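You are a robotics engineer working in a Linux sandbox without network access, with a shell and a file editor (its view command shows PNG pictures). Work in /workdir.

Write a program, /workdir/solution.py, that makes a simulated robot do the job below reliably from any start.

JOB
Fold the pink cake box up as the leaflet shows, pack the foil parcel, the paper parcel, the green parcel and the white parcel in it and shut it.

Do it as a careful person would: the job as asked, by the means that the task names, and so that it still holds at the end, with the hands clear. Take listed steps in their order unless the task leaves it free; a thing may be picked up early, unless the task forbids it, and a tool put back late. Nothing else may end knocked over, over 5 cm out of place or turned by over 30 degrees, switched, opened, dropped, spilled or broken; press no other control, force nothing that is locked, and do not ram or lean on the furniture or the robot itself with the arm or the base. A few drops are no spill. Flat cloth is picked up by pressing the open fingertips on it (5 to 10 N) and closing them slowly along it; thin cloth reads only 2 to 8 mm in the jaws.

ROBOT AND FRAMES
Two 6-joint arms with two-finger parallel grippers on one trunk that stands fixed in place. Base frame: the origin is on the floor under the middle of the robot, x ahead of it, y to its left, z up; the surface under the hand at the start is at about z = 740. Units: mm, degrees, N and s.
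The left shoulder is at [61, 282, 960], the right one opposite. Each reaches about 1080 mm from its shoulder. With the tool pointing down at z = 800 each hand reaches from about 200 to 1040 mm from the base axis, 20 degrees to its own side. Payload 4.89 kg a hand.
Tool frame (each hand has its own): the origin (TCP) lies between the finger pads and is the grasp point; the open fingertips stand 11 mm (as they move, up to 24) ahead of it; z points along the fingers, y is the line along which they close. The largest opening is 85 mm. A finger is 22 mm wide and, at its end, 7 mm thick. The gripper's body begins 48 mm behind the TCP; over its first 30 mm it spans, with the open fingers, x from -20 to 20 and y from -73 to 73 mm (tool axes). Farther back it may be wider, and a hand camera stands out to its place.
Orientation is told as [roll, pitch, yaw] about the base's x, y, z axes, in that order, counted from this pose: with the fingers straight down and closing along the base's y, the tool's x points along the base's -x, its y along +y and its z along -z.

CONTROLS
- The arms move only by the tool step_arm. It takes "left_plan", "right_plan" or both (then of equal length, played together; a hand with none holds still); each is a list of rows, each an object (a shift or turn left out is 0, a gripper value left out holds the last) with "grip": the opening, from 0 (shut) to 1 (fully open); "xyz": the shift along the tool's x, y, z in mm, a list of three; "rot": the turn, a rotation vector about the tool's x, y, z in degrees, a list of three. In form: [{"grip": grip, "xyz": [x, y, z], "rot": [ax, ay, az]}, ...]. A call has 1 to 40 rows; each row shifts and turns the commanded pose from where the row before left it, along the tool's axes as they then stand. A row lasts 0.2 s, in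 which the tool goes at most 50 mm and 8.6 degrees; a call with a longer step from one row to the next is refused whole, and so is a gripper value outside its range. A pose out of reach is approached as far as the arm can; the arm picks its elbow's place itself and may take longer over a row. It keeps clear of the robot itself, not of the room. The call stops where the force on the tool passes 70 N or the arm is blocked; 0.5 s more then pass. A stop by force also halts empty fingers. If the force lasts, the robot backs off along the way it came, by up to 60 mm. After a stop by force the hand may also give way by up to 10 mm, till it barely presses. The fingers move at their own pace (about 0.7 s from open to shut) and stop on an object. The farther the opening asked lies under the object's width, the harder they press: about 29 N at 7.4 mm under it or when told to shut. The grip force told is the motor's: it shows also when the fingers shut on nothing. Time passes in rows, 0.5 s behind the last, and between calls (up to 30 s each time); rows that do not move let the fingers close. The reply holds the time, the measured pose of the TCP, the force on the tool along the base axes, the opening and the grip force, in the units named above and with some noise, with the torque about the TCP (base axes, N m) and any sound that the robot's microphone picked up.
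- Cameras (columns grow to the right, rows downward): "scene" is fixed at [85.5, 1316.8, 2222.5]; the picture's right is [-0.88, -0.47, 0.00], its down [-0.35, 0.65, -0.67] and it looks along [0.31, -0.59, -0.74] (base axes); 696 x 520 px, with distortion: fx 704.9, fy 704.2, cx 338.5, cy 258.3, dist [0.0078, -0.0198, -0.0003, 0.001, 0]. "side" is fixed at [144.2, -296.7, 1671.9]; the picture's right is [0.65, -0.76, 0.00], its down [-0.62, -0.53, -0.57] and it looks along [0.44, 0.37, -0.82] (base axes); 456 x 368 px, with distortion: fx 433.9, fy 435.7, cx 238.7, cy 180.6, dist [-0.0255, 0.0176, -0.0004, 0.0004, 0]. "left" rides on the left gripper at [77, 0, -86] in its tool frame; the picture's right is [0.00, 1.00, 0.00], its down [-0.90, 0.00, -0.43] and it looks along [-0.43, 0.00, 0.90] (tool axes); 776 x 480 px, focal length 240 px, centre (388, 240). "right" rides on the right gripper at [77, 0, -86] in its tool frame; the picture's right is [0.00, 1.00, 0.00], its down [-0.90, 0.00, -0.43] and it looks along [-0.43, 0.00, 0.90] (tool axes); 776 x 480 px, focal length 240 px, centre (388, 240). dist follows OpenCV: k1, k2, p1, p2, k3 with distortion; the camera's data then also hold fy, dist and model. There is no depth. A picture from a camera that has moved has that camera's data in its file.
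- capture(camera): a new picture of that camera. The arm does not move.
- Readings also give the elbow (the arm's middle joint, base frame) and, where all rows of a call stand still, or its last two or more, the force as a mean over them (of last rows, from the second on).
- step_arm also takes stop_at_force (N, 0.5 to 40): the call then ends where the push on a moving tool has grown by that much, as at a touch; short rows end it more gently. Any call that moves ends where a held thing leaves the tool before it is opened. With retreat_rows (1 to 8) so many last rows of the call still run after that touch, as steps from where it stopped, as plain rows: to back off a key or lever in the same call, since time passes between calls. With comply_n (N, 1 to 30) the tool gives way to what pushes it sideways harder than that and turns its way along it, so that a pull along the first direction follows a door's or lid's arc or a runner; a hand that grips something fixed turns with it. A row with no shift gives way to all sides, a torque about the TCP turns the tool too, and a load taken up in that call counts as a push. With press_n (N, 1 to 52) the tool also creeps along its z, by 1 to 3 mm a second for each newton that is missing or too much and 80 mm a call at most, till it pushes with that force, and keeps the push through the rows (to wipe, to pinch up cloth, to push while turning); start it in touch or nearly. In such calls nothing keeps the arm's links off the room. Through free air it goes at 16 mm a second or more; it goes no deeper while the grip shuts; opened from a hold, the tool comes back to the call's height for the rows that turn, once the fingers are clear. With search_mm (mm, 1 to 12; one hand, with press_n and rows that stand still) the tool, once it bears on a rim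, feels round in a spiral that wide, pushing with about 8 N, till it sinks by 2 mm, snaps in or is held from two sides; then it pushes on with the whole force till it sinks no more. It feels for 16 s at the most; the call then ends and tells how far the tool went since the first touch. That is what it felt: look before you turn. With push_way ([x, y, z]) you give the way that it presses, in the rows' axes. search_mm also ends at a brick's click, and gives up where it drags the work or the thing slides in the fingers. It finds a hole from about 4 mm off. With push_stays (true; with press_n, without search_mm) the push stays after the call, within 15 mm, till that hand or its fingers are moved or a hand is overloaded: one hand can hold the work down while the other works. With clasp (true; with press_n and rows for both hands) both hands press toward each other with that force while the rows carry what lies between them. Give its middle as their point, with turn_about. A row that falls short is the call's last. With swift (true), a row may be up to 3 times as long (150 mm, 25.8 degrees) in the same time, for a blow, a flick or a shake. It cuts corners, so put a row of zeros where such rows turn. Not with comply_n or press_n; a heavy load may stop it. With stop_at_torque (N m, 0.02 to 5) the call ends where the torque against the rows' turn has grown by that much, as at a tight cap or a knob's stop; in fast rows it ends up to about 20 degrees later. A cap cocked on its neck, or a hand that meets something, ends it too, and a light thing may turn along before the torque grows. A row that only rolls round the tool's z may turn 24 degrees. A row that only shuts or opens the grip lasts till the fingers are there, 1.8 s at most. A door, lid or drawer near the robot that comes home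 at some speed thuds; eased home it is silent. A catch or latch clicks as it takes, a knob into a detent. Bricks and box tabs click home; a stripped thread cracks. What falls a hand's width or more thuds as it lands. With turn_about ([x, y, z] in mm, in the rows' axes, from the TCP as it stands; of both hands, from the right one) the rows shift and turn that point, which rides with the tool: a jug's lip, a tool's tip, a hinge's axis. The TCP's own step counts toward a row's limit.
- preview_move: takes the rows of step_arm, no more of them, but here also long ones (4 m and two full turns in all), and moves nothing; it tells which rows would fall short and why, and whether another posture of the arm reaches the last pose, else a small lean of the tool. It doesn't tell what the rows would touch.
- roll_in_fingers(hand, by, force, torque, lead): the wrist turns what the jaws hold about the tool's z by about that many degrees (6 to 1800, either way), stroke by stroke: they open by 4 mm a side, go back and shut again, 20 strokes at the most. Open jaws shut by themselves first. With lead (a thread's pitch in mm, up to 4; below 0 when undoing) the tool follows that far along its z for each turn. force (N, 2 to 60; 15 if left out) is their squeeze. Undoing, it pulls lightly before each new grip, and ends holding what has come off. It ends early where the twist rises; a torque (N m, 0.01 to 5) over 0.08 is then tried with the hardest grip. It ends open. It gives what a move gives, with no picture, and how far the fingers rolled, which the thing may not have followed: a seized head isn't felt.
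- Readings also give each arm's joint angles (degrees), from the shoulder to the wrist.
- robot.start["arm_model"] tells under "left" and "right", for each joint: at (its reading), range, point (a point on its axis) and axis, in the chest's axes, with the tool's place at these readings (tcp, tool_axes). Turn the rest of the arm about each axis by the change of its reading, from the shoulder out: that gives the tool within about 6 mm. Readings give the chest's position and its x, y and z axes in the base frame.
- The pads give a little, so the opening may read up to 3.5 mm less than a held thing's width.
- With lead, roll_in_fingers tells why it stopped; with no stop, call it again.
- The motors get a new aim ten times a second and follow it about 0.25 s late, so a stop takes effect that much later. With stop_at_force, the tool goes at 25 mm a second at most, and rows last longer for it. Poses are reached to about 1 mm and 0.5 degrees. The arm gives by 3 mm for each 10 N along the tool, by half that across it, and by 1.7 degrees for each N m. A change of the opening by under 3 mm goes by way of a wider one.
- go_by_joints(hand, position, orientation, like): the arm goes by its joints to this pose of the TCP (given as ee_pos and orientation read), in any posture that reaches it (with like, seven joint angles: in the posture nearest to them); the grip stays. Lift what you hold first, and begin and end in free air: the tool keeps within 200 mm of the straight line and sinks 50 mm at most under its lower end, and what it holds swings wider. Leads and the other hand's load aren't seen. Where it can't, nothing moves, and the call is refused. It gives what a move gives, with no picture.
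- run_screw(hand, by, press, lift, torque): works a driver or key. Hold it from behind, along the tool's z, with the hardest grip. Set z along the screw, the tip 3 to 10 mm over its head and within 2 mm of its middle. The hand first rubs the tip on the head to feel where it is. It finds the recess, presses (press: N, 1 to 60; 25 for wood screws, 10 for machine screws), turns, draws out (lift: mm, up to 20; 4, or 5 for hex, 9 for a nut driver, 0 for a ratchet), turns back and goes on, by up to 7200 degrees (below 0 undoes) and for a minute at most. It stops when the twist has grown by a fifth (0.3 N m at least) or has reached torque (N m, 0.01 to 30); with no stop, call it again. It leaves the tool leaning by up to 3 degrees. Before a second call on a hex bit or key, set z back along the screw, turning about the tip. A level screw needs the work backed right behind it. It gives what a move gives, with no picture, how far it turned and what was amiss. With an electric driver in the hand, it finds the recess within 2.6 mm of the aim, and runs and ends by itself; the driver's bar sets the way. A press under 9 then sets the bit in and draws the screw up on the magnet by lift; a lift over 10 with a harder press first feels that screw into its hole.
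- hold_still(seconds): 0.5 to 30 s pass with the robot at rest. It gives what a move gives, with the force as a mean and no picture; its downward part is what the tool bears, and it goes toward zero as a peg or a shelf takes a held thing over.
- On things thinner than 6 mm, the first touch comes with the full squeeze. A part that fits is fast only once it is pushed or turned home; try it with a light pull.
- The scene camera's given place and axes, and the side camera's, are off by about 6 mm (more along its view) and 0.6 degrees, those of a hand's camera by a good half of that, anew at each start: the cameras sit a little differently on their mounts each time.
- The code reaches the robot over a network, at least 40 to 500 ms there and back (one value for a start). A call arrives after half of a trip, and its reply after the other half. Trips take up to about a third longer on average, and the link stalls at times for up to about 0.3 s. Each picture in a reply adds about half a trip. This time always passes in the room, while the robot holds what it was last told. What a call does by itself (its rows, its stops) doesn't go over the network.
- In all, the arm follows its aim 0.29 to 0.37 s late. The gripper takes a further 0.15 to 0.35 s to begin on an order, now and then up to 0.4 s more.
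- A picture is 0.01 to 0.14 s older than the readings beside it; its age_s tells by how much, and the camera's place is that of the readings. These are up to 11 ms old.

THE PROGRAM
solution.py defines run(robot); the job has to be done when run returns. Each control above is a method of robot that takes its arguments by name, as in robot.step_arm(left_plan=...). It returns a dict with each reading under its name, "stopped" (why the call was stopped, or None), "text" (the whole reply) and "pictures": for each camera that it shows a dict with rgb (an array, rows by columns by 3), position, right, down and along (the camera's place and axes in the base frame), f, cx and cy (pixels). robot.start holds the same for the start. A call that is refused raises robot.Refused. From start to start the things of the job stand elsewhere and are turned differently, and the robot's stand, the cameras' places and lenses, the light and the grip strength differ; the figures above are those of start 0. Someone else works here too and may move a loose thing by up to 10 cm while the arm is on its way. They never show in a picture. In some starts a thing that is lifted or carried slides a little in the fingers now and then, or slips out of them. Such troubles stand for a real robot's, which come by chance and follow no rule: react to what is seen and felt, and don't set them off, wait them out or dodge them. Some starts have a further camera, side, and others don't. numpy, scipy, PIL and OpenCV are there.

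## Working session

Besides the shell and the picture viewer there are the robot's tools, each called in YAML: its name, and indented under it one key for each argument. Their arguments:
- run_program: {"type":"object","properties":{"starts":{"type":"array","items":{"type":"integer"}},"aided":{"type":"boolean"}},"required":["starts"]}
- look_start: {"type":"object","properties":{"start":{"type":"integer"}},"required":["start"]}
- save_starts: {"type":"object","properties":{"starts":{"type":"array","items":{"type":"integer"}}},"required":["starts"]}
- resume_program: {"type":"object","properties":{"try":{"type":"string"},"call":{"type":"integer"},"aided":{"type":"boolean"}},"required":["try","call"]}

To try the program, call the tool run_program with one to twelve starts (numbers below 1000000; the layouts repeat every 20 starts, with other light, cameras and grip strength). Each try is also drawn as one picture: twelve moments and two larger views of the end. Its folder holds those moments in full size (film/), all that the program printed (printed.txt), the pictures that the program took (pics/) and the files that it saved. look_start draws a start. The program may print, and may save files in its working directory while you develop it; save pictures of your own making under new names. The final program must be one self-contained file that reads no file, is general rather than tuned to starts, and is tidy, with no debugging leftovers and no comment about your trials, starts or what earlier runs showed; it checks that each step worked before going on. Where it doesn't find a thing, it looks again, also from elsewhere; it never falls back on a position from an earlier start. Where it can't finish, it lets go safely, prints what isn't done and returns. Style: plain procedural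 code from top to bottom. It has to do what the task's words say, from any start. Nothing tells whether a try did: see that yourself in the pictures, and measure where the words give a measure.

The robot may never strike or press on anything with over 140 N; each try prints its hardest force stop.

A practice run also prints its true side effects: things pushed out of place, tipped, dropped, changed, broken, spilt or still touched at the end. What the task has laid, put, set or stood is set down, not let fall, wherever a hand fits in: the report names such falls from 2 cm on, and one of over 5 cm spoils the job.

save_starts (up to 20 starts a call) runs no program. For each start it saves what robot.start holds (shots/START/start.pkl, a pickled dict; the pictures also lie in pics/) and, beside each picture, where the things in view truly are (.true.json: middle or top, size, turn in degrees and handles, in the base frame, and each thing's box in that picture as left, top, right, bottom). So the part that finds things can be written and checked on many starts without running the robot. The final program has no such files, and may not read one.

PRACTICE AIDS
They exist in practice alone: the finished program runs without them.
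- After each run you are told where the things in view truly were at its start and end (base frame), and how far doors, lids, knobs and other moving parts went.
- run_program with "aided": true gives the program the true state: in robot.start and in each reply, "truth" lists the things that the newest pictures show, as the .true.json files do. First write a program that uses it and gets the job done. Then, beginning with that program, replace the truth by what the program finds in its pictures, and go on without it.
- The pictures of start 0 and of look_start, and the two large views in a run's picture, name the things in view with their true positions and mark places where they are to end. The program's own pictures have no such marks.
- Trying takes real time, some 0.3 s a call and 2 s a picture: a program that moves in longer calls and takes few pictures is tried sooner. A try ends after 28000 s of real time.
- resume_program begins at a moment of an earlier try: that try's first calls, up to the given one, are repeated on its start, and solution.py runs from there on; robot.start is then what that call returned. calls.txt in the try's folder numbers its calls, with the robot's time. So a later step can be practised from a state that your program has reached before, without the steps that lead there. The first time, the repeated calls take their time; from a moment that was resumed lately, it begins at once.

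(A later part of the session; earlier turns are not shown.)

View /tmp/sheet.png

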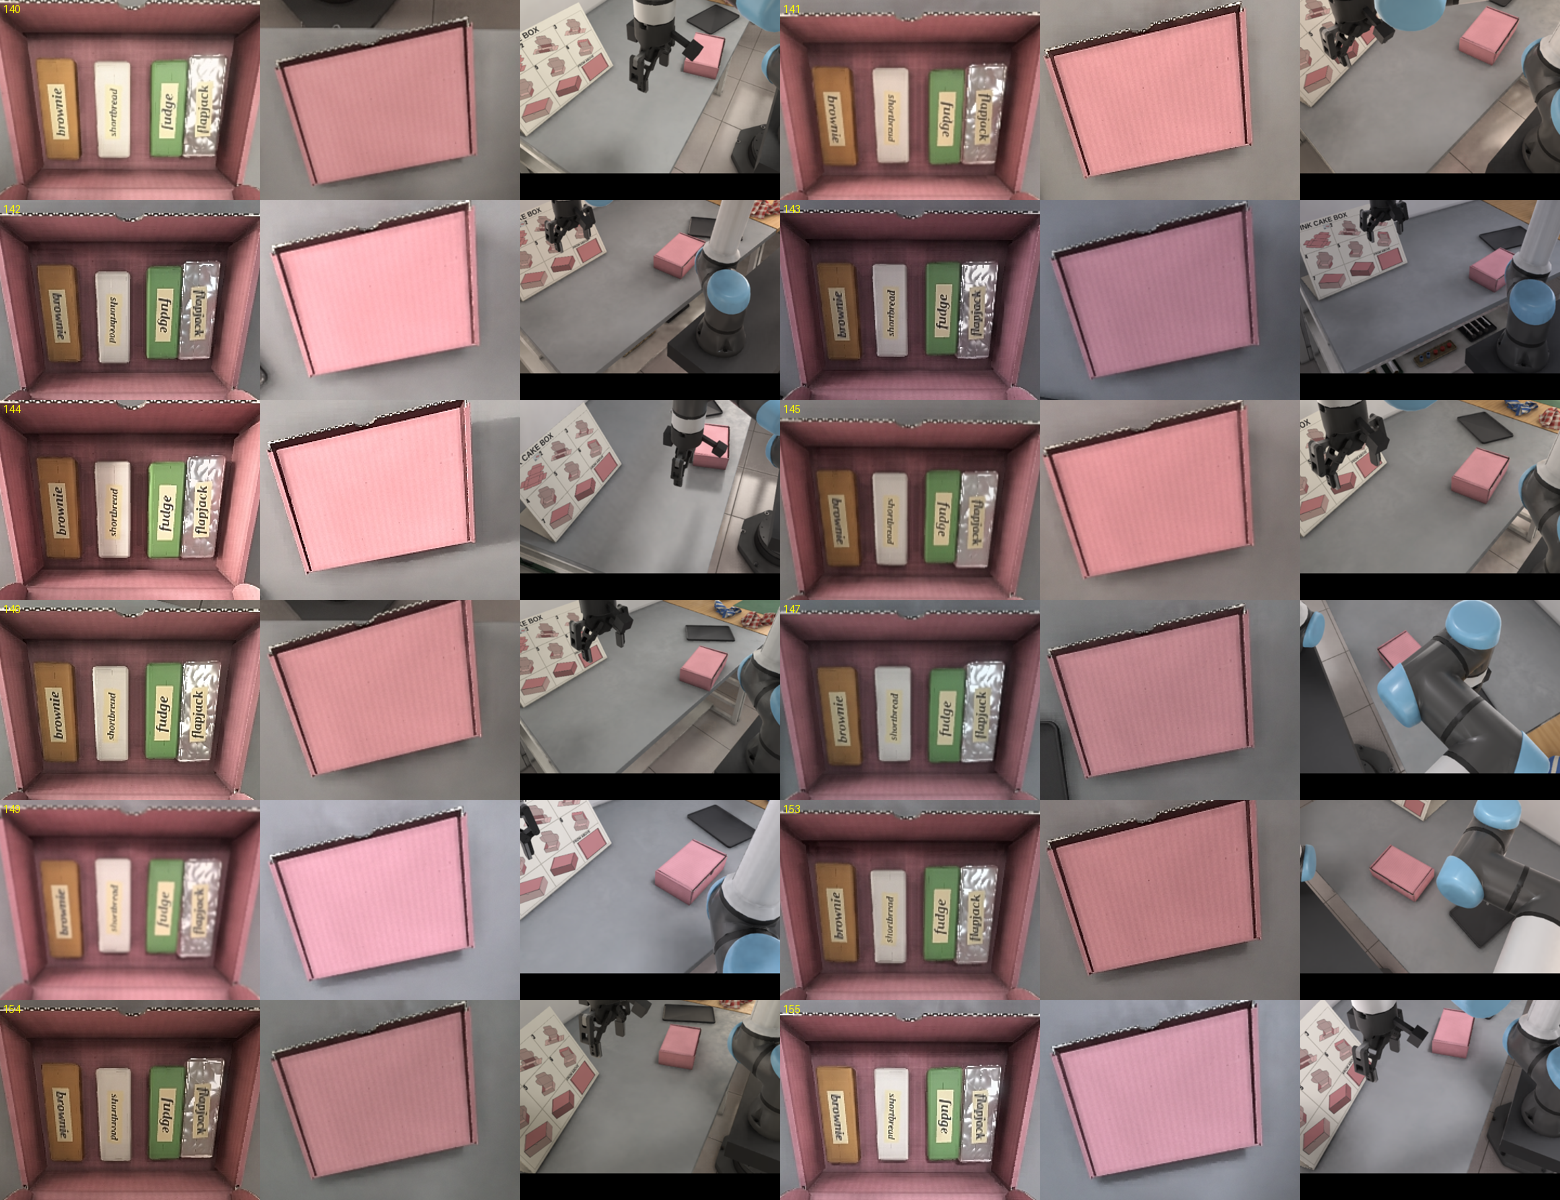

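run_program:
  starts: [168,170,171,172,176,177,178,179,174,175,160,162]
  aided: false

```text
start 168: the program ran to its end; ended at 1431 s after 463 calls; force stops 0; side effects: none; picture: runs/061_start168/film.png
truly, at the start (base frame, mm): pink cake box middle [494.0, 174.0, 741.0], turned -88.0 degrees; foil parcel middle [523.0, -333.0, 754.0], turned -21.0 degrees; pink cake box inside top [498.0, 174.0, 742.0], turned -88.0 degrees; paper parcel middle [543.0, -274.0, 754.0], turned -22.0 degrees; green parcel middle [564.0, -215.0, 754.0], turned -23.0 degrees; white parcel middle [584.0, -157.0, 754.0], turned -24.0 degrees; blue dish cloth middle [640.0, -548.0, 759.0], its own corners [[735.0, -609.0, 743.0], [688.0, -517.0, 742.0], [603.0, -457.0, 741.0], [598.0, -658.0, 742.0]], 26% lying open; serving tray middle [554.0, -245.0, 745.0], turned -22.0 degrees; pink cake box back wall middle [592.0, 177.0, 741.0], turned to -0.0 degrees (shut 90.0, open 0.0); pink cake box right back ear middle [595.0, 44.0, 741.0], turned to 0.0 degrees (shut 90.0, open 0.0); pink cake box lid middle [689.0, 181.0, 741.0], turned to 0.0 degrees (shut 90.0, open 0.0); pink cake box right outer wall middle [499.0, 36.0, 741.0], turned to 0.0 degrees (shut 90.0, open 0.0); red tea towel middle [408.0, -552.0, 758.0], its own corners [[400.0, -653.0, 741.0], [349.0, -540.0, 743.0], [368.0, -453.0, 745.0], [514.0, -544.0, 741.0]], 21% lying open; pink cake box right lid wing middle [696.0, 59.0, 741.0], turned to 0.0 degrees (shut 90.0, open 0.0); pink cake box right wall top middle [500.0, 2.0, 741.0], turned to 0.0 degrees (shut 90.0, open 0.0); pink cake box left back ear middle [586.0, 310.0, 741.0], turned to 0.0 degrees (shut 90.0, open 0.0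)
truly, at the end (base frame, mm): pink cake box middle [457.0, 153.0, 741.0], turned -80.0 degrees; foil parcel middle [449.0, 224.0, 752.0], turned 12.0 degrees; pink cake box inside top [461.0, 154.0, 742.0], turned -80.0 degrees; paper parcel middle [474.0, 85.0, 752.0], turned 10.0 degrees; green parcel middle [457.0, 189.0, 752.0], turned 12.0 degrees; white parcel middle [464.0, 136.0, 752.0], turned 10.0 degrees; pink cake box right wall top middle [476.0, 51.0, 805.0], turned to 81.9 degrees (shut 90.0, open 0.0); serving tray middle [554.0, -245.0, 745.0], turned -22.0 degrees; pink cake box right front ear middle [437.0, 44.0, 774.0], turned to 89.6 degrees (shut 90.0, open 0.0); pink cake box right outer wall middle [476.0, 49.0, 773.0], turned to 89.6 degrees (shut 90.0, open 0.0); pink cake box right lid wing middle [473.0, 57.0, 778.0], turned to 90.3 degrees (shut 90.0, open 0.0); pink cake box right inner wall middle [475.0, 54.0, 774.0], turned to 97.4 degrees (shut 90.0, open 0.0); pink cake box right back ear middle [511.0, 58.0, 771.0], turned to 89.6 degrees (shut 90.0, open 0.0); pink cake box lid middle [457.0, 153.0, 803.0], turned to 90.6 degrees (shut 90.0, open 0.0)
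truly, parts that move: pink cake box back wall turns from 90 (shut) to 0 (open) degrees: -0 at the start, -0.1 to 156.6 on the way, 91.2 at the end; pink cake box right back ear turns from 90 (shut) to 0 (open) degrees: 0 at the start, -55 to 138.2 on the way, 89.6 at the end; pink cake box lid turns from 90 (shut) to 0 (open) degrees: 0 at the start, -55.3 to 90.6 on the way, 90.6 at the end; pink cake box right outer wall turns from 90 (shut) to 0 (open) degrees: 0 at the start, -0.7 to 90.4 on the way, 89.6 at the end; pink cake box right lid wing turns from 90 (shut) to 0 (open) degrees: 0 at the start, 0 to 151.5 on the way, 90.3 at the end; pink cake box right wall top turns from 90 (shut) to 0 (open) degrees: 0 at the start, -0.7 to 87.6 on the way, 81.9 at the end; pink cake box left back ear turns from 90 (shut) to 0 (open) degrees: 0 at the start, -30 to 138.1 on the way, 89.6 at the end; pink cake box right inner wall turns from 90 (shut) to 0 (open) degrees: 0 at the start, 0 to 125.3 on the way, 97.4 at the end
The box is folded, packed and shut.

start 170: the program ran to its end; ended at 1449 s after 462 calls; force stops 0; side effects: none; picture: runs/061_start170/film.png
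truly, at the start (base frame, mm): pink cake box middle [551.0, 243.0, 741.0], turned 35.0 degrees; foil parcel middle [584.0, -204.0, 754.0], turned -6.0 degrees; pink cake box inside top [549.0, 247.0, 742.0], turned 35.0 degrees; paper parcel middle [589.0, -143.0, 754.0], turned -7.0 degrees; green parcel middle [593.0, -81.0, 754.0], turned -8.0 degrees; white parcel middle [598.0, -19.0, 754.0], turned -9.0 degrees; pink cake box back wall middle [495.0, 324.0, 741.0], turned to -0.0 degrees (shut 90.0, open 0.0); serving tray middle [591.0, -112.0, 745.0], turned -7.0 degrees; pink cake box front wall middle [607.0, 163.0, 741.0], turned to 0.0 degrees (shut 90.0, open 0.0); pink cake box right outer wall middle [664.0, 322.0, 741.0], turned to 0.0 degrees (shut 90.0, open 0.0); pink cake box left outer wall middle [438.0, 165.0, 741.0], turned to 0.0 degrees (shut 90.0, open 0.0); pink cake box right back ear middle [605.0, 399.0, 741.0], turned to 0.0 degrees (shut 90.0, open 0.0); pink cake box right front ear middle [715.0, 240.0, 741.0], turned to -0.0 degrees (shut 90.0, open 0.0); pink cake box left back ear middle [387.0, 247.0, 741.0], turned to 0.0 degrees (shut 90.0, open 0.0); pink cake box right wall top middle [692.0, 342.0, 741.0], turned to 0.0 degrees (shut 90.0, open 0.0); pink cake box left front ear middle [497.0, 88.0, 741.0], turned to -0.0 degrees (shut 90.0, open 0.0)
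truly, at the end (base frame, mm): pink cake box middle [455.0, 147.0, 741.0], turned -78.0 degrees; foil parcel middle [441.0, 215.0, 752.0], turned 14.0 degrees; pink cake box inside top [459.0, 148.0, 742.0], turned -78.0 degrees; paper parcel middle [473.0, 77.0, 752.0], turned 10.0 degrees; green parcel middle [452.0, 181.0, 752.0], turned 14.0 degrees; white parcel middle [464.0, 130.0, 752.0], turned 12.0 degrees; pink cake box right wall top middle [477.0, 46.0, 805.0], turned to 82.3 degrees (shut 90.0, open 0.0); pink cake box right front ear middle [438.0, 38.0, 774.0], turned to 89.6 degrees (shut 90.0, open 0.0); serving tray middle [591.0, -112.0, 745.0], turned -7.0 degrees; pink cake box right lid wing middle [474.0, 51.0, 778.0], turned to 89.1 degrees (shut 90.0, open 0.0); pink cake box right outer wall middle [477.0, 44.0, 773.0], turned to 89.6 degrees (shut 90.0, open 0.0); pink cake box right inner wall middle [476.0, 49.0, 774.0], turned to 97.0 degrees (shut 90.0, open 0.0); pink cake box right back ear middle [511.0, 53.0, 771.0], turned to 89.6 degrees (shut 90.0, open 0.0); red tea towel middle [408.0, -402.0, 758.0], its own corners [[400.0, -503.0, 741.0], [349.0, -390.0, 743.0], [368.0, -303.0, 745.0], [514.0, -394.0, 741.0]], 21% lying open; cake box leaflet middle [781.0, 691.0, 873.0], turned -88.0 degrees; pink cake box lid middle [455.0, 147.0, 803.0], turned to 90.6 degrees (shut 90.0, open 0.0)
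truly, parts that move: pink cake box back wall turns from 90 (shut) to 0 (open) degrees: -0 at the start, -0.1 to 157.1 on the way, 91.2 at the end; pink cake box front wall turns from 90 (shut) to 0 (open) degrees: 0 at the start, 0 to 148.8 on the way, 84.8 at the end; pink cake box right outer wall turns from 90 (shut) to 0 (open) degrees: 0 at the start, -0.7 to 90.4 on the way, 89.6 at the end; pink cake box left outer wall turns from 90 (shut) to 0 (open) degrees: 0 at the start, -0.1 to 90.7 on the way, 89.6 at the end; pink cake box right back ear turns from 90 (shut) to 0 (open) degrees: 0 at the start, -56.6 to 139 on the way, 89.6 at the end; pink cake box right front ear turns from 90 (shut) to 0 (open) degrees: -0 at the start, -18.7 to 141.9 on the way, 89.6 at the end; pink cake box left back ear turns from 90 (shut) to 0 (open) degrees: 0 at the start, -31 to 139.7 on the way, 89.6 at the end; pink cake box right wall top turns from 90 (shut) to 0 (open) degrees: 0 at the start, -0.7 to 87.7 on the way, 82.3 at the end
The box is folded, packed and shut.

start 171: the program ran to its end; ended at 1636 s after 486 calls; force stops 0; side effects: none; picture: runs/061_start171/film.png
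truly, at the start (base frame, mm): pink cake box middle [482.0, 299.0, 741.0], turned -103.0 degrees; foil parcel middle [565.0, -64.0, 754.0], turned 171.0 degrees; pink cake box inside top [486.0, 298.0, 742.0], turned -103.0 degrees; paper parcel middle [557.0, -126.0, 754.0], turned 170.0 degrees; green parcel middle [549.0, -187.0, 754.0], turned 169.0 degrees; white parcel middle [541.0, -249.0, 754.0], turned 168.0 degrees; pink cake box left back ear middle [605.0, 408.0, 741.0], turned to 0.0 degrees (shut 90.0, open 0.0); pink cake box left lid wing middle [701.0, 375.0, 741.0], turned to 0.0 degrees (shut 90.0, open 0.0); pink cake box left outer wall middle [512.0, 433.0, 741.0], turned to 0.0 degrees (shut 90.0, open 0.0); pink cake box back wall middle [578.0, 277.0, 741.0], turned to -0.0 degrees (shut 90.0, open 0.0); serving tray middle [552.0, -156.0, 745.0], turned 170.0 degrees; pink cake box left wall top middle [519.0, 467.0, 741.0], turned to 0.0 degrees (shut 90.0, open 0.0); pink cake box lid middle [672.0, 256.0, 741.0], turned to 0.0 degrees (shut 90.0, open 0.0); pink cake box left inner wall middle [527.0, 500.0, 741.0], turned to 0.0 degrees (shut 90.0, open 0.0); pink cake box left front ear middle [417.0, 449.0, 741.0], turned to -0.0 degrees (shut 90.0, open 0.0); pink cake box tuck flap middle [764.0, 236.0, 741.0], turned to -0.0 degrees (shut 90.0, open 0.0)
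truly, at the end (base frame, mm): pink cake box middle [455.0, 160.0, 741.0], turned -79.0 degrees; foil parcel middle [444.0, 230.0, 752.0], turned -168.0 degrees; pink cake box inside top [458.0, 161.0, 742.0], turned -79.0 degrees; paper parcel middle [473.0, 91.0, 752.0], turned -170.0 degrees; green parcel middle [449.0, 195.0, 752.0], turned -167.0 degrees; white parcel middle [462.0, 144.0, 752.0], turned -169.0 degrees; serving tray middle [552.0, -156.0, 745.0], turned 170.0 degrees; pink cake box right wall top middle [474.0, 58.0, 805.0], turned to 81.9 degrees (shut 90.0, open 0.0); pink cake box right front ear middle [436.0, 51.0, 774.0], turned to 89.6 degrees (shut 90.0, open 0.0); pink cake box right outer wall middle [475.0, 56.0, 773.0], turned to 89.6 degrees (shut 90.0, open 0.0); pink cake box right lid wing middle [471.0, 64.0, 778.0], turned to 90.5 degrees (shut 90.0, open 0.0); pink cake box right inner wall middle [474.0, 61.0, 774.0], turned to 97.4 degrees (shut 90.0, open 0.0); pink cake box right back ear middle [509.0, 65.0, 771.0], turned to 89.6 degrees (shut 90.0, open 0.0); red tea towel middle [458.0, -452.0, 758.0], its own corners [[450.0, -553.0, 741.0], [399.0, -440.0, 743.0], [418.0, -353.0, 745.0], [564.0, -444.0, 741.0]], 21% lying open
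truly, parts that move: pink cake box left back ear turns from 90 (shut) to 0 (open) degrees: 0 at the start, -27.5 to 141.4 on the way, 89.6 at the end; pink cake box left lid wing turns from 90 (shut) to 0 (open) degrees: 0 at the start, 0 to 150.2 on the way, 89.6 at the end; pink cake box left outer wall turns from 90 (shut) to 0 (open) degrees: 0 at the start, -0.1 to 90.4 on the way, 89.5 at the end; pink cake box back wall turns from 90 (shut) to 0 (open) degrees: -0 at the start, -0.1 to 155.6 on the way, 91.2 at the end; pink cake box left wall top turns from 90 (shut) to 0 (open) degrees: 0 at the start, -0.5 to 90.6 on the way, 86.2 at the end; pink cake box lid turns from 90 (shut) to 0 (open) degrees: 0 at the start, -54.8 to 90.6 on the way, 90.6 at the end; pink cake box left inner wall turns from 90 (shut) to 0 (open) degrees: 0 at the start, 0 to 130 on the way, 93 at the end; pink cake box left front ear turns from 90 (shut) to 0 (open) degrees: -0 at the start, -19.6 to 140.6 on the way, 89.6 at the end
The box is folded, packed and shut.

start 172: the program ran to its end; ended at 1452 s after 468 calls; force stops 0; side effects: none; picture: runs/061_start172/film.png
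truly, at the start (base frame, mm): pink cake box middle [512.0, 260.0, 741.0], turned -121.0 degrees; foil parcel middle [760.0, -190.0, 754.0], turned 54.0 degrees; pink cake box inside top [515.0, 258.0, 742.0], turned -121.0 degrees; paper parcel middle [708.0, -155.0, 754.0], turned 53.0 degrees; green parcel middle [657.0, -120.0, 754.0], turned 52.0 degrees; white parcel middle [606.0, -85.0, 754.0], turned 51.0 degrees; pink cake box left outer wall middle [582.0, 379.0, 741.0], turned to 0.0 degrees (shut 90.0, open 0.0); pink cake box left back ear middle [663.0, 325.0, 741.0], turned to 0.0 degrees (shut 90.0, open 0.0); pink cake box back wall middle [596.0, 210.0, 741.0], turned to -0.0 degrees (shut 90.0, open 0.0); serving tray middle [683.0, -137.0, 745.0], turned 53.0 degrees; pink cake box left wall top middle [600.0, 408.0, 741.0], turned to 0.0 degrees (shut 90.0, open 0.0); pink cake box left inner wall middle [617.0, 437.0, 741.0], turned to 0.0 degrees (shut 90.0, open 0.0); pink cake box left front ear middle [497.0, 424.0, 741.0], turned to -0.0 degrees (shut 90.0, open 0.0); pink cake box left lid wing middle [743.0, 264.0, 741.0], turned to 0.0 degrees (shut 90.0, open 0.0); pink cake box front wall middle [428.0, 310.0, 741.0], turned to 0.0 degrees (shut 90.0, open 0.0); pink cake box lid middle [679.0, 161.0, 741.0], turned to 0.0 degrees (shut 90.0, open 0.0)
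truly, at the end (base frame, mm): pink cake box middle [451.0, 152.0, 741.0], turned -79.0 degrees; foil parcel middle [440.0, 223.0, 752.0], turned 12.0 degrees; pink cake box inside top [455.0, 153.0, 742.0], turned -79.0 degrees; paper parcel middle [467.0, 82.0, 752.0], turned 10.0 degrees; green parcel middle [446.0, 188.0, 752.0], turned 11.0 degrees; white parcel middle [457.0, 136.0, 752.0], turned 12.0 degrees; pink cake box right wall top middle [471.0, 50.0, 805.0], turned to 84.3 degrees (shut 90.0, open 0.0); pink cake box right front ear middle [433.0, 43.0, 774.0], turned to 89.6 degrees (shut 90.0, open 0.0); pink cake box right outer wall middle [472.0, 48.0, 773.0], turned to 89.6 degrees (shut 90.0, open 0.0); pink cake box right lid wing middle [468.0, 56.0, 778.0], turned to 90.5 degrees (shut 90.0, open 0.0); pink cake box right inner wall middle [471.0, 53.0, 774.0], turned to 95.1 degrees (shut 90.0, open 0.0); pink cake box right back ear middle [506.0, 57.0, 771.0], turned to 89.6 degrees (shut 90.0, open 0.0); serving tray middle [683.0, -137.0, 745.0], turned 53.0 degrees; red tea towel middle [458.0, -452.0, 758.0], its own corners [[450.0, -553.0, 741.0], [399.0, -440.0, 743.0], [418.0, -353.0, 745.0], [564.0, -444.0, 741.0]], 21% lying open; pink cake box lid middle [451.0, 152.0, 803.0], turned to 90.6 degrees (shut 90.0, open 0.0)
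truly, parts that move: pink cake box left outer wall turns from 90 (shut) to 0 (open) degrees: 0 at the start, -0.6 to 90.4 on the way, 89.5 at the end; pink cake box left back ear turns from 90 (shut) to 0 (open) degrees: 0 at the start, -28.8 to 138.6 on the way, 89.6 at the end; pink cake box back wall turns from 90 (shut) to 0 (open) degrees: -0 at the start, -0.1 to 156.2 on the way, 91.2 at the end; pink cake box left wall top turns from 90 (shut) to 0 (open) degrees: 0 at the start, -0.7 to 91.3 on the way, 86.9 at the end; pink cake box left inner wall turns from 90 (shut) to 0 (open) degrees: 0 at the start, 0 to 129.7 on the way, 92.4 at the end; pink cake box left front ear turns from 90 (shut) to 0 (open) degrees: -0 at the start, -18.1 to 141.7 on the way, 89.6 at the end; pink cake box left lid wing turns from 90 (shut) to 0 (open) degrees: 0 at the start, 0 to 149.1 on the way, 89.1 at the end; pink cake box front wall turns from 90 (shut) to 0 (open) degrees: 0 at the start, 0 to 148.5 on the way, 85.4 at the end
The box is folded, packed and shut.

start 176: the program ran to its end; ended at 1475 s after 463 calls; force stops 0; side effects: none; picture: runs/061_start176/film.png
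truly, at the start (base frame, mm): pink cake box middle [555.0, 188.0, 741.0], turned 13.0 degrees; foil parcel middle [527.0, -174.0, 754.0], turned -78.0 degrees; pink cake box inside top [555.0, 191.0, 742.0], turned 13.0 degrees; paper parcel middle [587.0, -160.0, 754.0], turned -79.0 degrees; green parcel middle [648.0, -145.0, 754.0], turned -80.0 degrees; white parcel middle [708.0, -131.0, 754.0], turned -81.0 degrees; pink cake box back wall middle [534.0, 283.0, 741.0], turned to -0.0 degrees (shut 90.0, open 0.0); pink cake box lid middle [513.0, 378.0, 741.0], turned to 0.0 degrees (shut 90.0, open 0.0); pink cake box right back ear middle [664.0, 311.0, 741.0], turned to 0.0 degrees (shut 90.0, open 0.0); pink cake box right lid wing middle [631.0, 407.0, 741.0], turned to 0.0 degrees (shut 90.0, open 0.0); pink cake box right outer wall middle [690.0, 218.0, 741.0], turned to 0.0 degrees (shut 90.0, open 0.0); pink cake box left back ear middle [404.0, 253.0, 741.0], turned to 0.0 degrees (shut 90.0, open 0.0); pink cake box right wall top middle [724.0, 225.0, 741.0], turned to 0.0 degrees (shut 90.0, open 0.0); pink cake box left lid wing middle [393.0, 353.0, 741.0], turned to 0.0 degrees (shut 90.0, open 0.0); pink cake box tuck flap middle [492.0, 469.0, 741.0], turned to -0.0 degrees (shut 90.0, open 0.0); pink cake box right inner wall middle [757.0, 233.0, 741.0], turned to 0.0 degrees (shut 90.0, open 0.0)
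truly, at the end (base frame, mm): pink cake box middle [453.0, 156.0, 741.0], turned -79.0 degrees; foil parcel middle [444.0, 226.0, 752.0], turned -167.0 degrees; pink cake box inside top [456.0, 157.0, 742.0], turned -79.0 degrees; paper parcel middle [473.0, 85.0, 752.0], turned -169.0 degrees; green parcel middle [454.0, 192.0, 752.0], turned -168.0 degrees; white parcel middle [463.0, 139.0, 752.0], turned -169.0 degrees; pink cake box right wall top middle [473.0, 54.0, 805.0], turned to 84.4 degrees (shut 90.0, open 0.0); pink cake box right front ear middle [434.0, 47.0, 774.0], turned to 89.6 degrees (shut 90.0, open 0.0); serving tray middle [618.0, -153.0, 745.0], turned -79.0 degrees; pink cake box right lid wing middle [470.0, 60.0, 778.0], turned to 89.1 degrees (shut 90.0, open 0.0); pink cake box right outer wall middle [473.0, 52.0, 773.0], turned to 89.6 degrees (shut 90.0, open 0.0); pink cake box right inner wall middle [472.0, 57.0, 774.0], turned to 94.9 degrees (shut 90.0, open 0.0); pink cake box right back ear middle [508.0, 62.0, 771.0], turned to 89.6 degrees (shut 90.0, open 0.0); pink cake box lid middle [452.0, 156.0, 803.0], turned to 90.6 degrees (shut 90.0, open 0.0)
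truly, parts that move: pink cake box back wall turns from 90 (shut) to 0 (open) degrees: -0 at the start, -0.1 to 155.5 on the way, 91.2 at the end; pink cake box lid turns from 90 (shut) to 0 (open) degrees: 0 at the start, -53.7 to 90.6 on the way, 90.6 at the end; pink cake box right back ear turns from 90 (shut) to 0 (open) degrees: 0 at the start, -50.8 to 139.1 on the way, 89.6 at the end; pink cake box right lid wing turns from 90 (shut) to 0 (open) degrees: 0 at the start, 0 to 151.1 on the way, 89.1 at the end; pink cake box right outer wall turns from 90 (shut) to 0 (open) degrees: 0 at the start, -0.8 to 90.4 on the way, 89.6 at the end; pink cake box left back ear turns from 90 (shut) to 0 (open) degrees: 0 at the start, -27.2 to 137.7 on the way, 89.6 at the end; pink cake box right wall top turns from 90 (shut) to 0 (open) degrees: 0 at the start, -0.6 to 90.4 on the way, 84.4 at the end; pink cake box left lid wing turns from 90 (shut) to 0 (open) degrees: 0 at the start, 0 to 151.4 on the way, 90.3 at the end
The box is folded, packed and shut.

start 177: the program ran to its end; ended at 1569 s after 525 calls; force stops 0; side effects: none; picture: runs/061_start177/film.png
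truly, at the start (base frame, mm): pink cake box middle [409.0, 170.0, 741.0], turned -107.0 degrees; foil parcel middle [410.0, -280.0, 754.0], turned -52.0 degrees; pink cake box inside top [413.0, 169.0, 742.0], turned -107.0 degrees; paper parcel middle [458.0, -241.0, 754.0], turned -53.0 degrees; green parcel middle [506.0, -201.0, 754.0], turned -54.0 degrees; white parcel middle [554.0, -162.0, 754.0], turned -55.0 degrees; pink cake box lid middle [596.0, 114.0, 741.0], turned to 0.0 degrees (shut 90.0, open 0.0); pink cake box back wall middle [503.0, 142.0, 741.0], turned to -0.0 degrees (shut 90.0, open 0.0); pink cake box right lid wing middle [563.0, -3.0, 741.0], turned to 0.0 degrees (shut 90.0, open 0.0); pink cake box right back ear middle [463.0, 15.0, 741.0], turned to 0.0 degrees (shut 90.0, open 0.0); pink cake box tuck flap middle [686.0, 88.0, 741.0], turned to -0.0 degrees (shut 90.0, open 0.0); pink cake box left lid wing middle [633.0, 231.0, 741.0], turned to 0.0 degrees (shut 90.0, open 0.0); pink cake box left back ear middle [539.0, 270.0, 741.0], turned to 0.0 degrees (shut 90.0, open 0.0); pink cake box right outer wall middle [370.0, 38.0, 741.0], turned to 0.0 degrees (shut 90.0, open 0.0); pink cake box left outer wall middle [448.0, 302.0, 741.0], turned to 0.0 degrees (shut 90.0, open 0.0); pink cake box right wall top middle [360.0, 5.0, 741.0], turned to 0.0 degrees (shut 90.0, open 0.0)
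truly, at the end (base frame, mm): pink cake box middle [454.0, 153.0, 741.0], turned -79.0 degrees; foil parcel middle [439.0, 220.0, 752.0], turned 13.0 degrees; pink cake box inside top [458.0, 153.0, 742.0], turned -79.0 degrees; paper parcel middle [468.0, 81.0, 752.0], turned 10.0 degrees; green parcel middle [451.0, 187.0, 752.0], turned 13.0 degrees; white parcel middle [461.0, 135.0, 752.0], turned 10.0 degrees; serving tray middle [482.0, -222.0, 745.0], turned -53.0 degrees; pink cake box right wall top middle [474.0, 51.0, 805.0], turned to 85.2 degrees (shut 90.0, open 0.0); pink cake box right front ear middle [435.0, 43.0, 774.0], turned to 89.6 degrees (shut 90.0, open 0.0); pink cake box right lid wing middle [471.0, 56.0, 778.0], turned to 89.1 degrees (shut 90.0, open 0.0); pink cake box right outer wall middle [474.0, 48.0, 773.0], turned to 89.6 degrees (shut 90.0, open 0.0); pink cake box right inner wall middle [473.0, 54.0, 774.0], turned to 94.2 degrees (shut 90.0, open 0.0); pink cake box right back ear middle [509.0, 58.0, 771.0], turned to 89.6 degrees (shut 90.0, open 0.0); pink cake box lid middle [454.0, 153.0, 803.0], turned to 90.6 degrees (shut 90.0, open 0.0)
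truly, parts that move: pink cake box lid turns from 90 (shut) to 0 (open) degrees: 0 at the start, -55.5 to 90.6 on the way, 90.6 at the end; pink cake box back wall turns from 90 (shut) to 0 (open) degrees: -0 at the start, -0.1 to 156.5 on the way, 91.2 at the end; pink cake box right lid wing turns from 90 (shut) to 0 (open) degrees: 0 at the start, 0 to 146.8 on the way, 89.1 at the end; pink cake box right back ear turns from 90 (shut) to 0 (open) degrees: 0 at the start, -54.5 to 135.1 on the way, 89.6 at the end; pink cake box tuck flap turns from 90 (shut) to 0 (open) degrees: -0 at the start, -23.4 to 115.1 on the way, 88.9 at the end; pink cake box left lid wing turns from 90 (shut) to 0 (open) degrees: 0 at the start, 0 to 150.7 on the way, 89.9 at the end; pink cake box left back ear turns from 90 (shut) to 0 (open) degrees: 0 at the start, -29.7 to 138.3 on the way, 89.6 at the end; pink cake box right outer wall turns from 90 (shut) to 0 (open) degrees: 0 at the start, -0.3 to 90.4 on the way, 89.6 at the end
While trying to pack the paper parcel: the right hand was stopped: stopped in row 7 (right hand): the held thing left the tool; the commanded pose is now the measured one
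The box is folded, packed and shut.

start 178: the program ran to its end; ended at 1589 s after 477 calls; force stops 1, the hardest at 70 N; side effects: none; picture: runs/061_start178/film.png
truly, at the start (base frame, mm): pink cake box middle [545.0, 197.0, 741.0], turned 0.0 degrees; foil parcel middle [434.0, -179.0, 754.0], turned -87.0 degrees; pink cake box inside top [545.0, 201.0, 742.0], turned 0.0 degrees; paper parcel middle [496.0, -174.0, 754.0], turned -88.0 degrees; green parcel middle [558.0, -169.0, 754.0], turned -89.0 degrees; white parcel middle [620.0, -164.0, 754.0], turned -90.0 degrees; serving tray middle [527.0, -172.0, 745.0], turned -88.0 degrees; pink cake box right back ear middle [679.0, 292.0, 741.0], turned to 0.0 degrees (shut 90.0, open 0.0); pink cake box right outer wall middle [683.0, 196.0, 741.0], turned to 0.0 degrees (shut 90.0, open 0.0); pink cake box right wall top middle [718.0, 196.0, 741.0], turned to 0.0 degrees (shut 90.0, open 0.0); pink cake box right inner wall middle [751.0, 196.0, 741.0], turned to 0.0 degrees (shut 90.0, open 0.0); pink cake box right lid wing middle [668.0, 393.0, 741.0], turned to 0.0 degrees (shut 90.0, open 0.0); pink cake box back wall middle [546.0, 295.0, 741.0], turned to -0.0 degrees (shut 90.0, open 0.0); pink cake box lid middle [546.0, 391.0, 741.0], turned to 0.0 degrees (shut 90.0, open 0.0); blue dish cloth middle [640.0, -498.0, 759.0], its own corners [[735.0, -559.0, 743.0], [688.0, -467.0, 742.0], [603.0, -407.0, 741.0], [598.0, -608.0, 742.0]], 26% lying open; pink cake box right front ear middle [678.0, 99.0, 741.0], turned to -0.0 degrees (shut 90.0, open 0.0)
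truly, at the end (base frame, mm): pink cake box middle [453.0, 147.0, 741.0], turned -79.0 degrees; foil parcel middle [442.0, 215.0, 752.0], turned -167.0 degrees; pink cake box inside top [457.0, 148.0, 742.0], turned -79.0 degrees; paper parcel middle [473.0, 77.0, 752.0], turned -170.0 degrees; green parcel middle [453.0, 180.0, 752.0], turned -167.0 degrees; white parcel middle [462.0, 129.0, 752.0], turned -169.0 degrees; serving tray middle [527.0, -172.0, 745.0], turned -88.0 degrees; pink cake box right wall top middle [474.0, 45.0, 805.0], turned to 82.9 degrees (shut 90.0, open 0.0); pink cake box right front ear middle [436.0, 38.0, 774.0], turned to 89.6 degrees (shut 90.0, open 0.0); pink cake box right lid wing middle [471.0, 51.0, 778.0], turned to 89.6 degrees (shut 90.0, open 0.0); pink cake box right outer wall middle [474.0, 43.0, 773.0], turned to 89.6 degrees (shut 90.0, open 0.0); pink cake box right inner wall middle [473.0, 48.0, 774.0], turned to 96.4 degrees (shut 90.0, open 0.0); pink cake box right back ear middle [509.0, 52.0, 771.0], turned to 89.6 degrees (shut 90.0, open 0.0); cake box leaflet middle [760.0, 593.0, 873.0], turned -77.0 degrees; pink cake box lid middle [453.0, 147.0, 803.0], turned to 90.6 degrees (shut 90.0, open 0.0)
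truly, parts that move: pink cake box right back ear turns from 90 (shut) to 0 (open) degrees: 0 at the start, -48.8 to 140.2 on the way, 89.6 at the end; pink cake box right outer wall turns from 90 (shut) to 0 (open) degrees: 0 at the start, -0.5 to 90.4 on the way, 89.6 at the end; pink cake box right wall top turns from 90 (shut) to 0 (open) degrees: 0 at the start, -0.5 to 89.2 on the way, 82.9 at the end; pink cake box right inner wall turns from 90 (shut) to 0 (open) degrees: 0 at the start, 0 to 130.7 on the way, 96.4 at the end; pink cake box right lid wing turns from 90 (shut) to 0 (open) degrees: 0 at the start, 0 to 150.4 on the way, 89.6 at the end; pink cake box back wall turns from 90 (shut) to 0 (open) degrees: -0 at the start, -0.1 to 155 on the way, 91.2 at the end; pink cake box lid turns from 90 (shut) to 0 (open) degrees: 0 at the start, -54.6 to 90.6 on the way, 90.6 at the end; pink cake box right front ear turns from 90 (shut) to 0 (open) degrees: -0 at the start, -18.3 to 141.2 on the way, 89.6 at the end
While trying to lock the right wall: the left hand was stopped: stopped in row 1 (left hand): the force on the tool passed its limit at 70 N (the readings are from after the stop); the commanded pose is now the measured one
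The box is folded, packed and shut.

start 179: the program ran to its end; ended at 1500 s after 467 calls; force stops 0; side effects: none; picture: runs/061_start179/film.png
truly, at the start (base frame, mm): pink cake box middle [558.0, 260.0, 741.0], turned -116.0 degrees; foil parcel middle [597.0, -117.0, 754.0], turned -144.0 degrees; pink cake box inside top [561.0, 258.0, 742.0], turned -116.0 degrees; paper parcel middle [635.0, -166.0, 754.0], turned -145.0 degrees; green parcel middle [672.0, -215.0, 754.0], turned -146.0 degrees; white parcel middle [710.0, -265.0, 754.0], turned -148.0 degrees; pink cake box left outer wall middle [619.0, 384.0, 741.0], turned to 0.0 degrees (shut 90.0, open 0.0); pink cake box front wall middle [470.0, 303.0, 741.0], turned to 0.0 degrees (shut 90.0, open 0.0); pink cake box left wall top middle [634.0, 414.0, 741.0], turned to 0.0 degrees (shut 90.0, open 0.0); pink cake box left front ear middle [530.0, 422.0, 741.0], turned to -0.0 degrees (shut 90.0, open 0.0); pink cake box back wall middle [645.0, 216.0, 741.0], turned to -0.0 degrees (shut 90.0, open 0.0); pink cake box left back ear middle [703.0, 336.0, 741.0], turned to 0.0 degrees (shut 90.0, open 0.0); pink cake box left inner wall middle [649.0, 445.0, 741.0], turned to 0.0 degrees (shut 90.0, open 0.0); serving tray middle [653.0, -191.0, 745.0], turned -145.0 degrees; pink cake box right outer wall middle [496.0, 136.0, 741.0], turned to 0.0 degrees (shut 90.0, open 0.0); pink cake box right front ear middle [412.0, 184.0, 741.0], turned to -0.0 degrees (shut 90.0, open 0.0)
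truly, at the end (base frame, mm): pink cake box middle [459.0, 152.0, 741.0], turned -79.0 degrees; foil parcel middle [446.0, 221.0, 752.0], turned -167.0 degrees; paper parcel middle [475.0, 81.0, 752.0], turned -170.0 degrees; green parcel middle [452.0, 185.0, 752.0], turned -168.0 degrees; pink cake box right wall top middle [479.0, 51.0, 805.0], turned to 83.6 degrees (shut 90.0, open 0.0); pink cake box right front ear middle [440.0, 43.0, 774.0], turned to 89.6 degrees (shut 90.0, open 0.0); pink cake box right lid wing middle [476.0, 56.0, 778.0], turned to 89.1 degrees (shut 90.0, open 0.0); pink cake box right outer wall middle [479.0, 48.0, 773.0], turned to 89.6 degrees (shut 90.0, open 0.0); pink cake box right inner wall middle [478.0, 53.0, 774.0], turned to 95.7 degrees (shut 90.0, open 0.0); pink cake box right back ear middle [514.0, 58.0, 771.0], turned to 89.6 degrees (shut 90.0, open 0.0); serving tray middle [653.0, -191.0, 745.0], turned -146.0 degrees; pink cake box lid middle [459.0, 152.0, 803.0], turned to 90.6 degrees (shut 90.0, open 0.0)
truly, parts that move: pink cake box left outer wall turns from 90 (shut) to 0 (open) degrees: 0 at the start, -0.1 to 90.4 on the way, 89.6 at the end; pink cake box front wall turns from 90 (shut) to 0 (open) degrees: 0 at the start, 0 to 148.9 on the way, 84.7 at the end; pink cake box left wall top turns from 90 (shut) to 0 (open) degrees: 0 at the start, -0.6 to 90.8 on the way, 86.6 at the end; pink cake box left front ear turns from 90 (shut) to 0 (open) degrees: -0 at the start, -19.3 to 143.4 on the way, 89.6 at the end; pink cake box back wall turns from 90 (shut) to 0 (open) degrees: -0 at the start, -0.1 to 158.1 on the way, 91.2 at the end; pink cake box left back ear turns from 90 (shut) to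 0 (open) degrees: 0 at the start, -33.6 to 139.8 on the way, 89.6 at the end; pink cake box left inner wall turns from 90 (shut) to 0 (open) degrees: 0 at the start, 0 to 130.4 on the way, 92.6 at the end; pink cake box right outer wall turns from 90 (shut) to 0 (open) degrees: 0 at the start, -0.1 to 90.4 on the way, 89.6 at the end
The box is folded, packed and shut.

start 174: the program ran to its end; ended at 1844 s after 594 calls; force stops 0; side effects: none; picture: runs/061_start174/film.png
truly, at the start (base frame, mm): pink cake box middle [470.0, 261.0, 741.0], turned -108.0 degrees; foil parcel middle [626.0, -141.0, 754.0], turned 112.0 degrees; pink cake box inside top [474.0, 260.0, 742.0], turned -108.0 degrees; paper parcel middle [570.0, -166.0, 754.0], turned 111.0 degrees; green parcel middle [513.0, -191.0, 754.0], turned 110.0 degrees; white parcel middle [456.0, -216.0, 754.0], turned 109.0 degrees; pink cake box back wall middle [563.0, 231.0, 741.0], turned to -0.0 degrees (shut 90.0, open 0.0); pink cake box left back ear middle [603.0, 358.0, 741.0], turned to 0.0 degrees (shut 90.0, open 0.0); pink cake box left lid wing middle [695.0, 316.0, 741.0], turned to 0.0 degrees (shut 90.0, open 0.0); pink cake box lid middle [655.0, 201.0, 741.0], turned to 0.0 degrees (shut 90.0, open 0.0); serving tray middle [541.0, -178.0, 745.0], turned 111.0 degrees; pink cake box left outer wall middle [513.0, 392.0, 741.0], turned to 0.0 degrees (shut 90.0, open 0.0); pink cake box left wall top middle [524.0, 425.0, 741.0], turned to 0.0 degrees (shut 90.0, open 0.0); pink cake box left inner wall middle [534.0, 457.0, 741.0], turned to 0.0 degrees (shut 90.0, open 0.0); pink cake box tuck flap middle [744.0, 171.0, 741.0], turned to -0.0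 degrees (shut 90.0, open 0.0); pink cake box right back ear middle [520.0, 105.0, 741.0], turned to 0.0 degrees (shut 90.0, open 0.0)
truly, at the end (base frame, mm): pink cake box middle [469.0, 162.0, 741.0], turned -79.0 degrees; foil parcel middle [454.0, 235.0, 752.0], turned 14.0 degrees; pink cake box inside top [473.0, 163.0, 742.0], turned -79.0 degrees; paper parcel middle [482.0, 103.0, 752.0], turned 8.0 degrees; green parcel middle [563.0, 22.0, 750.0], turned 10.0 degrees; white parcel middle [456.0, -216.0, 754.0], turned 109.0 degrees; serving tray middle [541.0, -178.0, 745.0], turned 111.0 degrees; pink cake box right lid wing middle [578.0, 83.0, 873.0], turned to 90.0 degrees (shut 90.0, open 0.0); pink cake box right wall top middle [488.0, 60.0, 805.0], turned to 82.6 degrees (shut 90.0, open 0.0); cake box leaflet middle [723.0, 651.0, 873.0], turned -78.0 degrees; pink cake box right front ear middle [450.0, 53.0, 774.0], turned to 89.6 degrees (shut 90.0, open 0.0); pink cake box right outer wall middle [489.0, 58.0, 773.0], turned to 89.6 degrees (shut 90.0, open 0.0); pink cake box right inner wall middle [488.0, 63.0, 774.0], turned to 97.0 degrees (shut 90.0, open 0.0); pink cake box right back ear middle [527.0, 68.0, 774.0], turned to 89.6 degrees (shut 90.0, open 0.0); pink cake box tuck flap middle [606.0, 188.0, 936.0], turned to 57.3 degrees (shut 90.0, open 0.0); red tea towel middle [358.0, -452.0, 758.0], its own corners [[350.0, -553.0, 741.0], [299.0, -440.0, 743.0], [318.0, -353.0, 745.0], [464.0, -444.0, 741.0]], 21% lying open
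truly, parts that move: pink cake box back wall turns from 90 (shut) to 0 (open) degrees: -0 at the start, -0.1 to 156.7 on the way, 84.8 at the end; pink cake box left back ear turns from 90 (shut) to 0 (open) degrees: 0 at the start, -30.5 to 140.4 on the way, 89.5 at the end; pink cake box left lid wing turns from 90 (shut) to 0 (open) degrees: 0 at the start, 0 to 150.5 on the way, 89.2 at the end; pink cake box lid turns from 90 (shut) to 0 (open) degrees: 0 at the start, -55.3 to 1 on the way, -31.7 at the end; pink cake box left outer wall turns from 90 (shut) to 0 (open) degrees: 0 at the start, -0.1 to 90.4 on the way, 89.6 at the end; pink cake box left wall top turns from 90 (shut) to 0 (open) degrees: 0 at the start, -0.6 to 92.9 on the way, 86.5 at the end; pink cake box left inner wall turns from 90 (shut) to 0 (open) degrees: 0 at the start, 0 to 131.1 on the way, 92.8 at the end; pink cake box tuck flap turns from 90 (shut) to 0 (open) degrees: -0 at the start, -23.7 to 114.2 on the way, 57.3 at the end
While trying to pack the green parcel: the right hand was stopped: stopped in row 22 (right hand): the held thing left the tool; the commanded pose is now the measured one
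While trying to pack the green parcel: the fingers did not get round the parcel
While trying to pack the green parcel: the fingers did not get round the parcel
While trying to pack the green parcel: the fingers did not get round the parcel
Not done, nor what follows it: pack the green parcel

start 175: the program ran to its end; ended at 1539 s after 475 calls; force stops 0; side effects: none; picture: runs/061_start175/film.png
truly, at the start (base frame, mm): pink cake box middle [450.0, 220.0, 741.0], turned -111.0 degrees; foil parcel middle [384.0, -255.0, 754.0], turned -13.0 degrees; pink cake box inside top [453.0, 219.0, 742.0], turned -111.0 degrees; paper parcel middle [396.0, -195.0, 754.0], turned -14.0 degrees; green parcel middle [407.0, -134.0, 754.0], turned -15.0 degrees; white parcel middle [419.0, -73.0, 754.0], turned -16.0 degrees; blue dish cloth middle [590.0, -448.0, 759.0], its own corners [[685.0, -509.0, 743.0], [638.0, -417.0, 742.0], [553.0, -357.0, 741.0], [548.0, -558.0, 742.0]], 26% lying open; pink cake box left lid wing middle [677.0, 264.0, 741.0], turned to 0.0 degrees (shut 90.0, open 0.0); cake box leaflet middle [736.0, 627.0, 873.0], turned -82.0 degrees; pink cake box left back ear middle [587.0, 310.0, 741.0], turned to 0.0 degrees (shut 90.0, open 0.0); pink cake box left inner wall middle [523.0, 413.0, 741.0], turned to 0.0 degrees (shut 90.0, open 0.0); pink cake box left wall top middle [511.0, 381.0, 741.0], turned to 0.0 degrees (shut 90.0, open 0.0); pink cake box left outer wall middle [499.0, 349.0, 741.0], turned to 0.0 degrees (shut 90.0, open 0.0); pink cake box lid middle [632.0, 151.0, 741.0], turned to 0.0 degrees (shut 90.0, open 0.0); pink cake box back wall middle [541.0, 185.0, 741.0], turned to -0.0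 degrees (shut 90.0, open 0.0); serving tray middle [402.0, -164.0, 745.0], turned -14.0 degrees
truly, at the end (base frame, mm): pink cake box middle [450.0, 159.0, 741.0], turned -79.0 degrees; foil parcel middle [438.0, 232.0, 752.0], turned 12.0 degrees; pink cake box inside top [454.0, 160.0, 742.0], turned -79.0 degrees; paper parcel middle [469.0, 87.0, 752.0], turned 9.0 degrees; green parcel middle [447.0, 197.0, 752.0], turned 13.0 degrees; white parcel middle [459.0, 143.0, 752.0], turned 11.0 degrees; serving tray middle [402.0, -164.0, 745.0], turned -14.0 degrees; pink cake box right wall top middle [470.0, 57.0, 805.0], turned to 83.1 degrees (shut 90.0, open 0.0); pink cake box right front ear middle [431.0, 50.0, 774.0], turned to 89.6 degrees (shut 90.0, open 0.0); cake box leaflet middle [737.0, 627.0, 873.0], turned -82.0 degrees; pink cake box right outer wall middle [470.0, 55.0, 773.0], turned to 89.6 degrees (shut 90.0, open 0.0); pink cake box right lid wing middle [467.0, 63.0, 778.0], turned to 89.1 degrees (shut 90.0, open 0.0); pink cake box right inner wall middle [469.0, 60.0, 774.0], turned to 96.2 degrees (shut 90.0, open 0.0); pink cake box right back ear middle [505.0, 64.0, 771.0], turned to 89.6 degrees (shut 90.0, open 0.0); red tea towel middle [358.0, -452.0, 758.0], its own corners [[350.0, -553.0, 741.0], [299.0, -440.0, 743.0], [318.0, -353.0, 745.0], [464.0, -444.0, 741.0]], 21% lying open
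truly, parts that move: pink cake box left lid wing turns from 90 (shut) to 0 (open) degrees: 0 at the start, 0 to 145.6 on the way, 89.1 at the end; pink cake box left back ear turns from 90 (shut) to 0 (open) degrees: 0 at the start, -28.3 to 140.2 on the way, 89.6 at the end; pink cake box left inner wall turns from 90 (shut) to 0 (open) degrees: 0 at the start, 0 to 130.8 on the way, 95.6 at the end; pink cake box left wall top turns from 90 (shut) to 0 (open) degrees: 0 at the start, -0.6 to 88.3 on the way, 83.6 at the end; pink cake box left outer wall turns from 90 (shut) to 0 (open) degrees: 0 at the start, -0.1 to 90.4 on the way, 89.6 at the end; pink cake box lid turns from 90 (shut) to 0 (open) degrees: 0 at the start, -54 to 90.6 on the way, 90.6 at the end; pink cake box back wall turns from 90 (shut) to 0 (open) degrees: -0 at the start, -0.1 to 155.9 on the way, 91.2 at the end; pink cake box right back ear turns from 90 (shut) to 0 (open) degrees: 0 at the start, -52.4 to 139.9 on the way, 89.6 at the end
The box is folded, packed and shut.

start 160: the program ran to its end; ended at 1484 s after 462 calls; force stops 0; side effects: none; picture: runs/061_start160/film.png
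truly, at the start (base frame, mm): pink cake box middle [616.0, 230.0, 741.0], turned -99.0 degrees; foil parcel middle [575.0, -90.0, 754.0], turned 163.0 degrees; pink cake box inside top [620.0, 230.0, 742.0], turned -99.0 degrees; paper parcel middle [559.0, -150.0, 754.0], turned 162.0 degrees; green parcel middle [542.0, -210.0, 754.0], turned 161.0 degrees; white parcel middle [526.0, -270.0, 754.0], turned 160.0 degrees; pink cake box front wall middle [519.0, 245.0, 741.0], turned to 0.0 degrees (shut 90.0, open 0.0); pink cake box right outer wall middle [595.0, 94.0, 741.0], turned to 0.0 degrees (shut 90.0, open 0.0); pink cake box right front ear middle [500.0, 114.0, 741.0], turned to -0.0 degrees (shut 90.0, open 0.0); pink cake box right wall top middle [590.0, 60.0, 741.0], turned to 0.0 degrees (shut 90.0, open 0.0); pink cake box back wall middle [713.0, 216.0, 741.0], turned to -0.0 degrees (shut 90.0, open 0.0); pink cake box right back ear middle [691.0, 84.0, 741.0], turned to 0.0 degrees (shut 90.0, open 0.0); pink cake box right inner wall middle [585.0, 27.0, 741.0], turned to 0.0 degrees (shut 90.0, open 0.0); serving tray middle [550.0, -180.0, 745.0], turned 162.0 degrees; red tea towel middle [508.0, -502.0, 758.0], its own corners [[500.0, -603.0, 741.0], [449.0, -489.0, 743.0], [468.0, -403.0, 745.0], [614.0, -494.0, 741.0]], 21% lying open; blue dish cloth middle [740.0, -497.0, 759.0], its own corners [[835.0, -558.0, 743.0], [788.0, -466.0, 742.0], [703.0, -406.0, 741.0], [699.0, -608.0, 742.0]], 26% lying open
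truly, at the end (base frame, mm): pink cake box middle [468.0, 150.0, 741.0], turned -79.0 degrees; foil parcel middle [458.0, 220.0, 752.0], turned -167.0 degrees; pink cake box inside top [472.0, 151.0, 742.0], turned -79.0 degrees; paper parcel middle [485.0, 81.0, 752.0], turned -171.0 degrees; green parcel middle [463.0, 185.0, 752.0], turned -167.0 degrees; white parcel middle [475.0, 133.0, 752.0], turned -169.0 degrees; serving tray middle [550.0, -180.0, 745.0], turned 162.0 degrees; pink cake box right wall top middle [488.0, 48.0, 805.0], turned to 85.4 degrees (shut 90.0, open 0.0); pink cake box right front ear middle [450.0, 41.0, 774.0], turned to 89.6 degrees (shut 90.0, open 0.0); pink cake box right lid wing middle [485.0, 53.0, 778.0], turned to 89.1 degrees (shut 90.0, open 0.0); pink cake box right outer wall middle [489.0, 46.0, 773.0], turned to 89.6 degrees (shut 90.0, open 0.0); pink cake box right inner wall middle [488.0, 51.0, 774.0], turned to 93.9 degrees (shut 90.0, open 0.0); pink cake box right back ear middle [523.0, 55.0, 771.0], turned to 89.6 degrees (shut 90.0, open 0.0); pink cake box lid middle [468.0, 150.0, 803.0], turned to 90.6 degrees (shut 90.0, open 0.0)
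truly, parts that move: pink cake box front wall turns from 90 (shut) to 0 (open) degrees: 0 at the start, 0 to 148.7 on the way, 84.9 at the end; pink cake box right outer wall turns from 90 (shut) to 0 (open) degrees: 0 at the start, -0.1 to 91 on the way, 89.6 at the end; pink cake box right front ear turns from 90 (shut) to 0 (open) degrees: -0 at the start, -18.7 to 140.3 on the way, 89.6 at the end; pink cake box right wall top turns from 90 (shut) to 0 (open) degrees: 0 at the start, -0.6 to 91.3 on the way, 85.4 at the end; pink cake box back wall turns from 90 (shut) to 0 (open) degrees: -0 at the start, -0.1 to 155.7 on the way, 91.2 at the end; pink cake box right back ear turns from 90 (shut) to 0 (open) degrees: 0 at the start, -51.5 to 138.6 on the way, 89.6 at the end; pink cake box right inner wall turns from 90 (shut) to 0 (open) degrees: 0 at the start, 0 to 125.6 on the way, 93.9 at the end; pink cake box left outer wall turns from 90 (shut) to 0 (open) degrees: 0 at the start, -0.1 to 90.4 on the way, 89.6 at the end
The box is folded, packed and shut.

start 162: the program ran to its end; ended at 1550 s after 494 calls; force stops 0; side effects: none; picture: runs/061_start162/film.png
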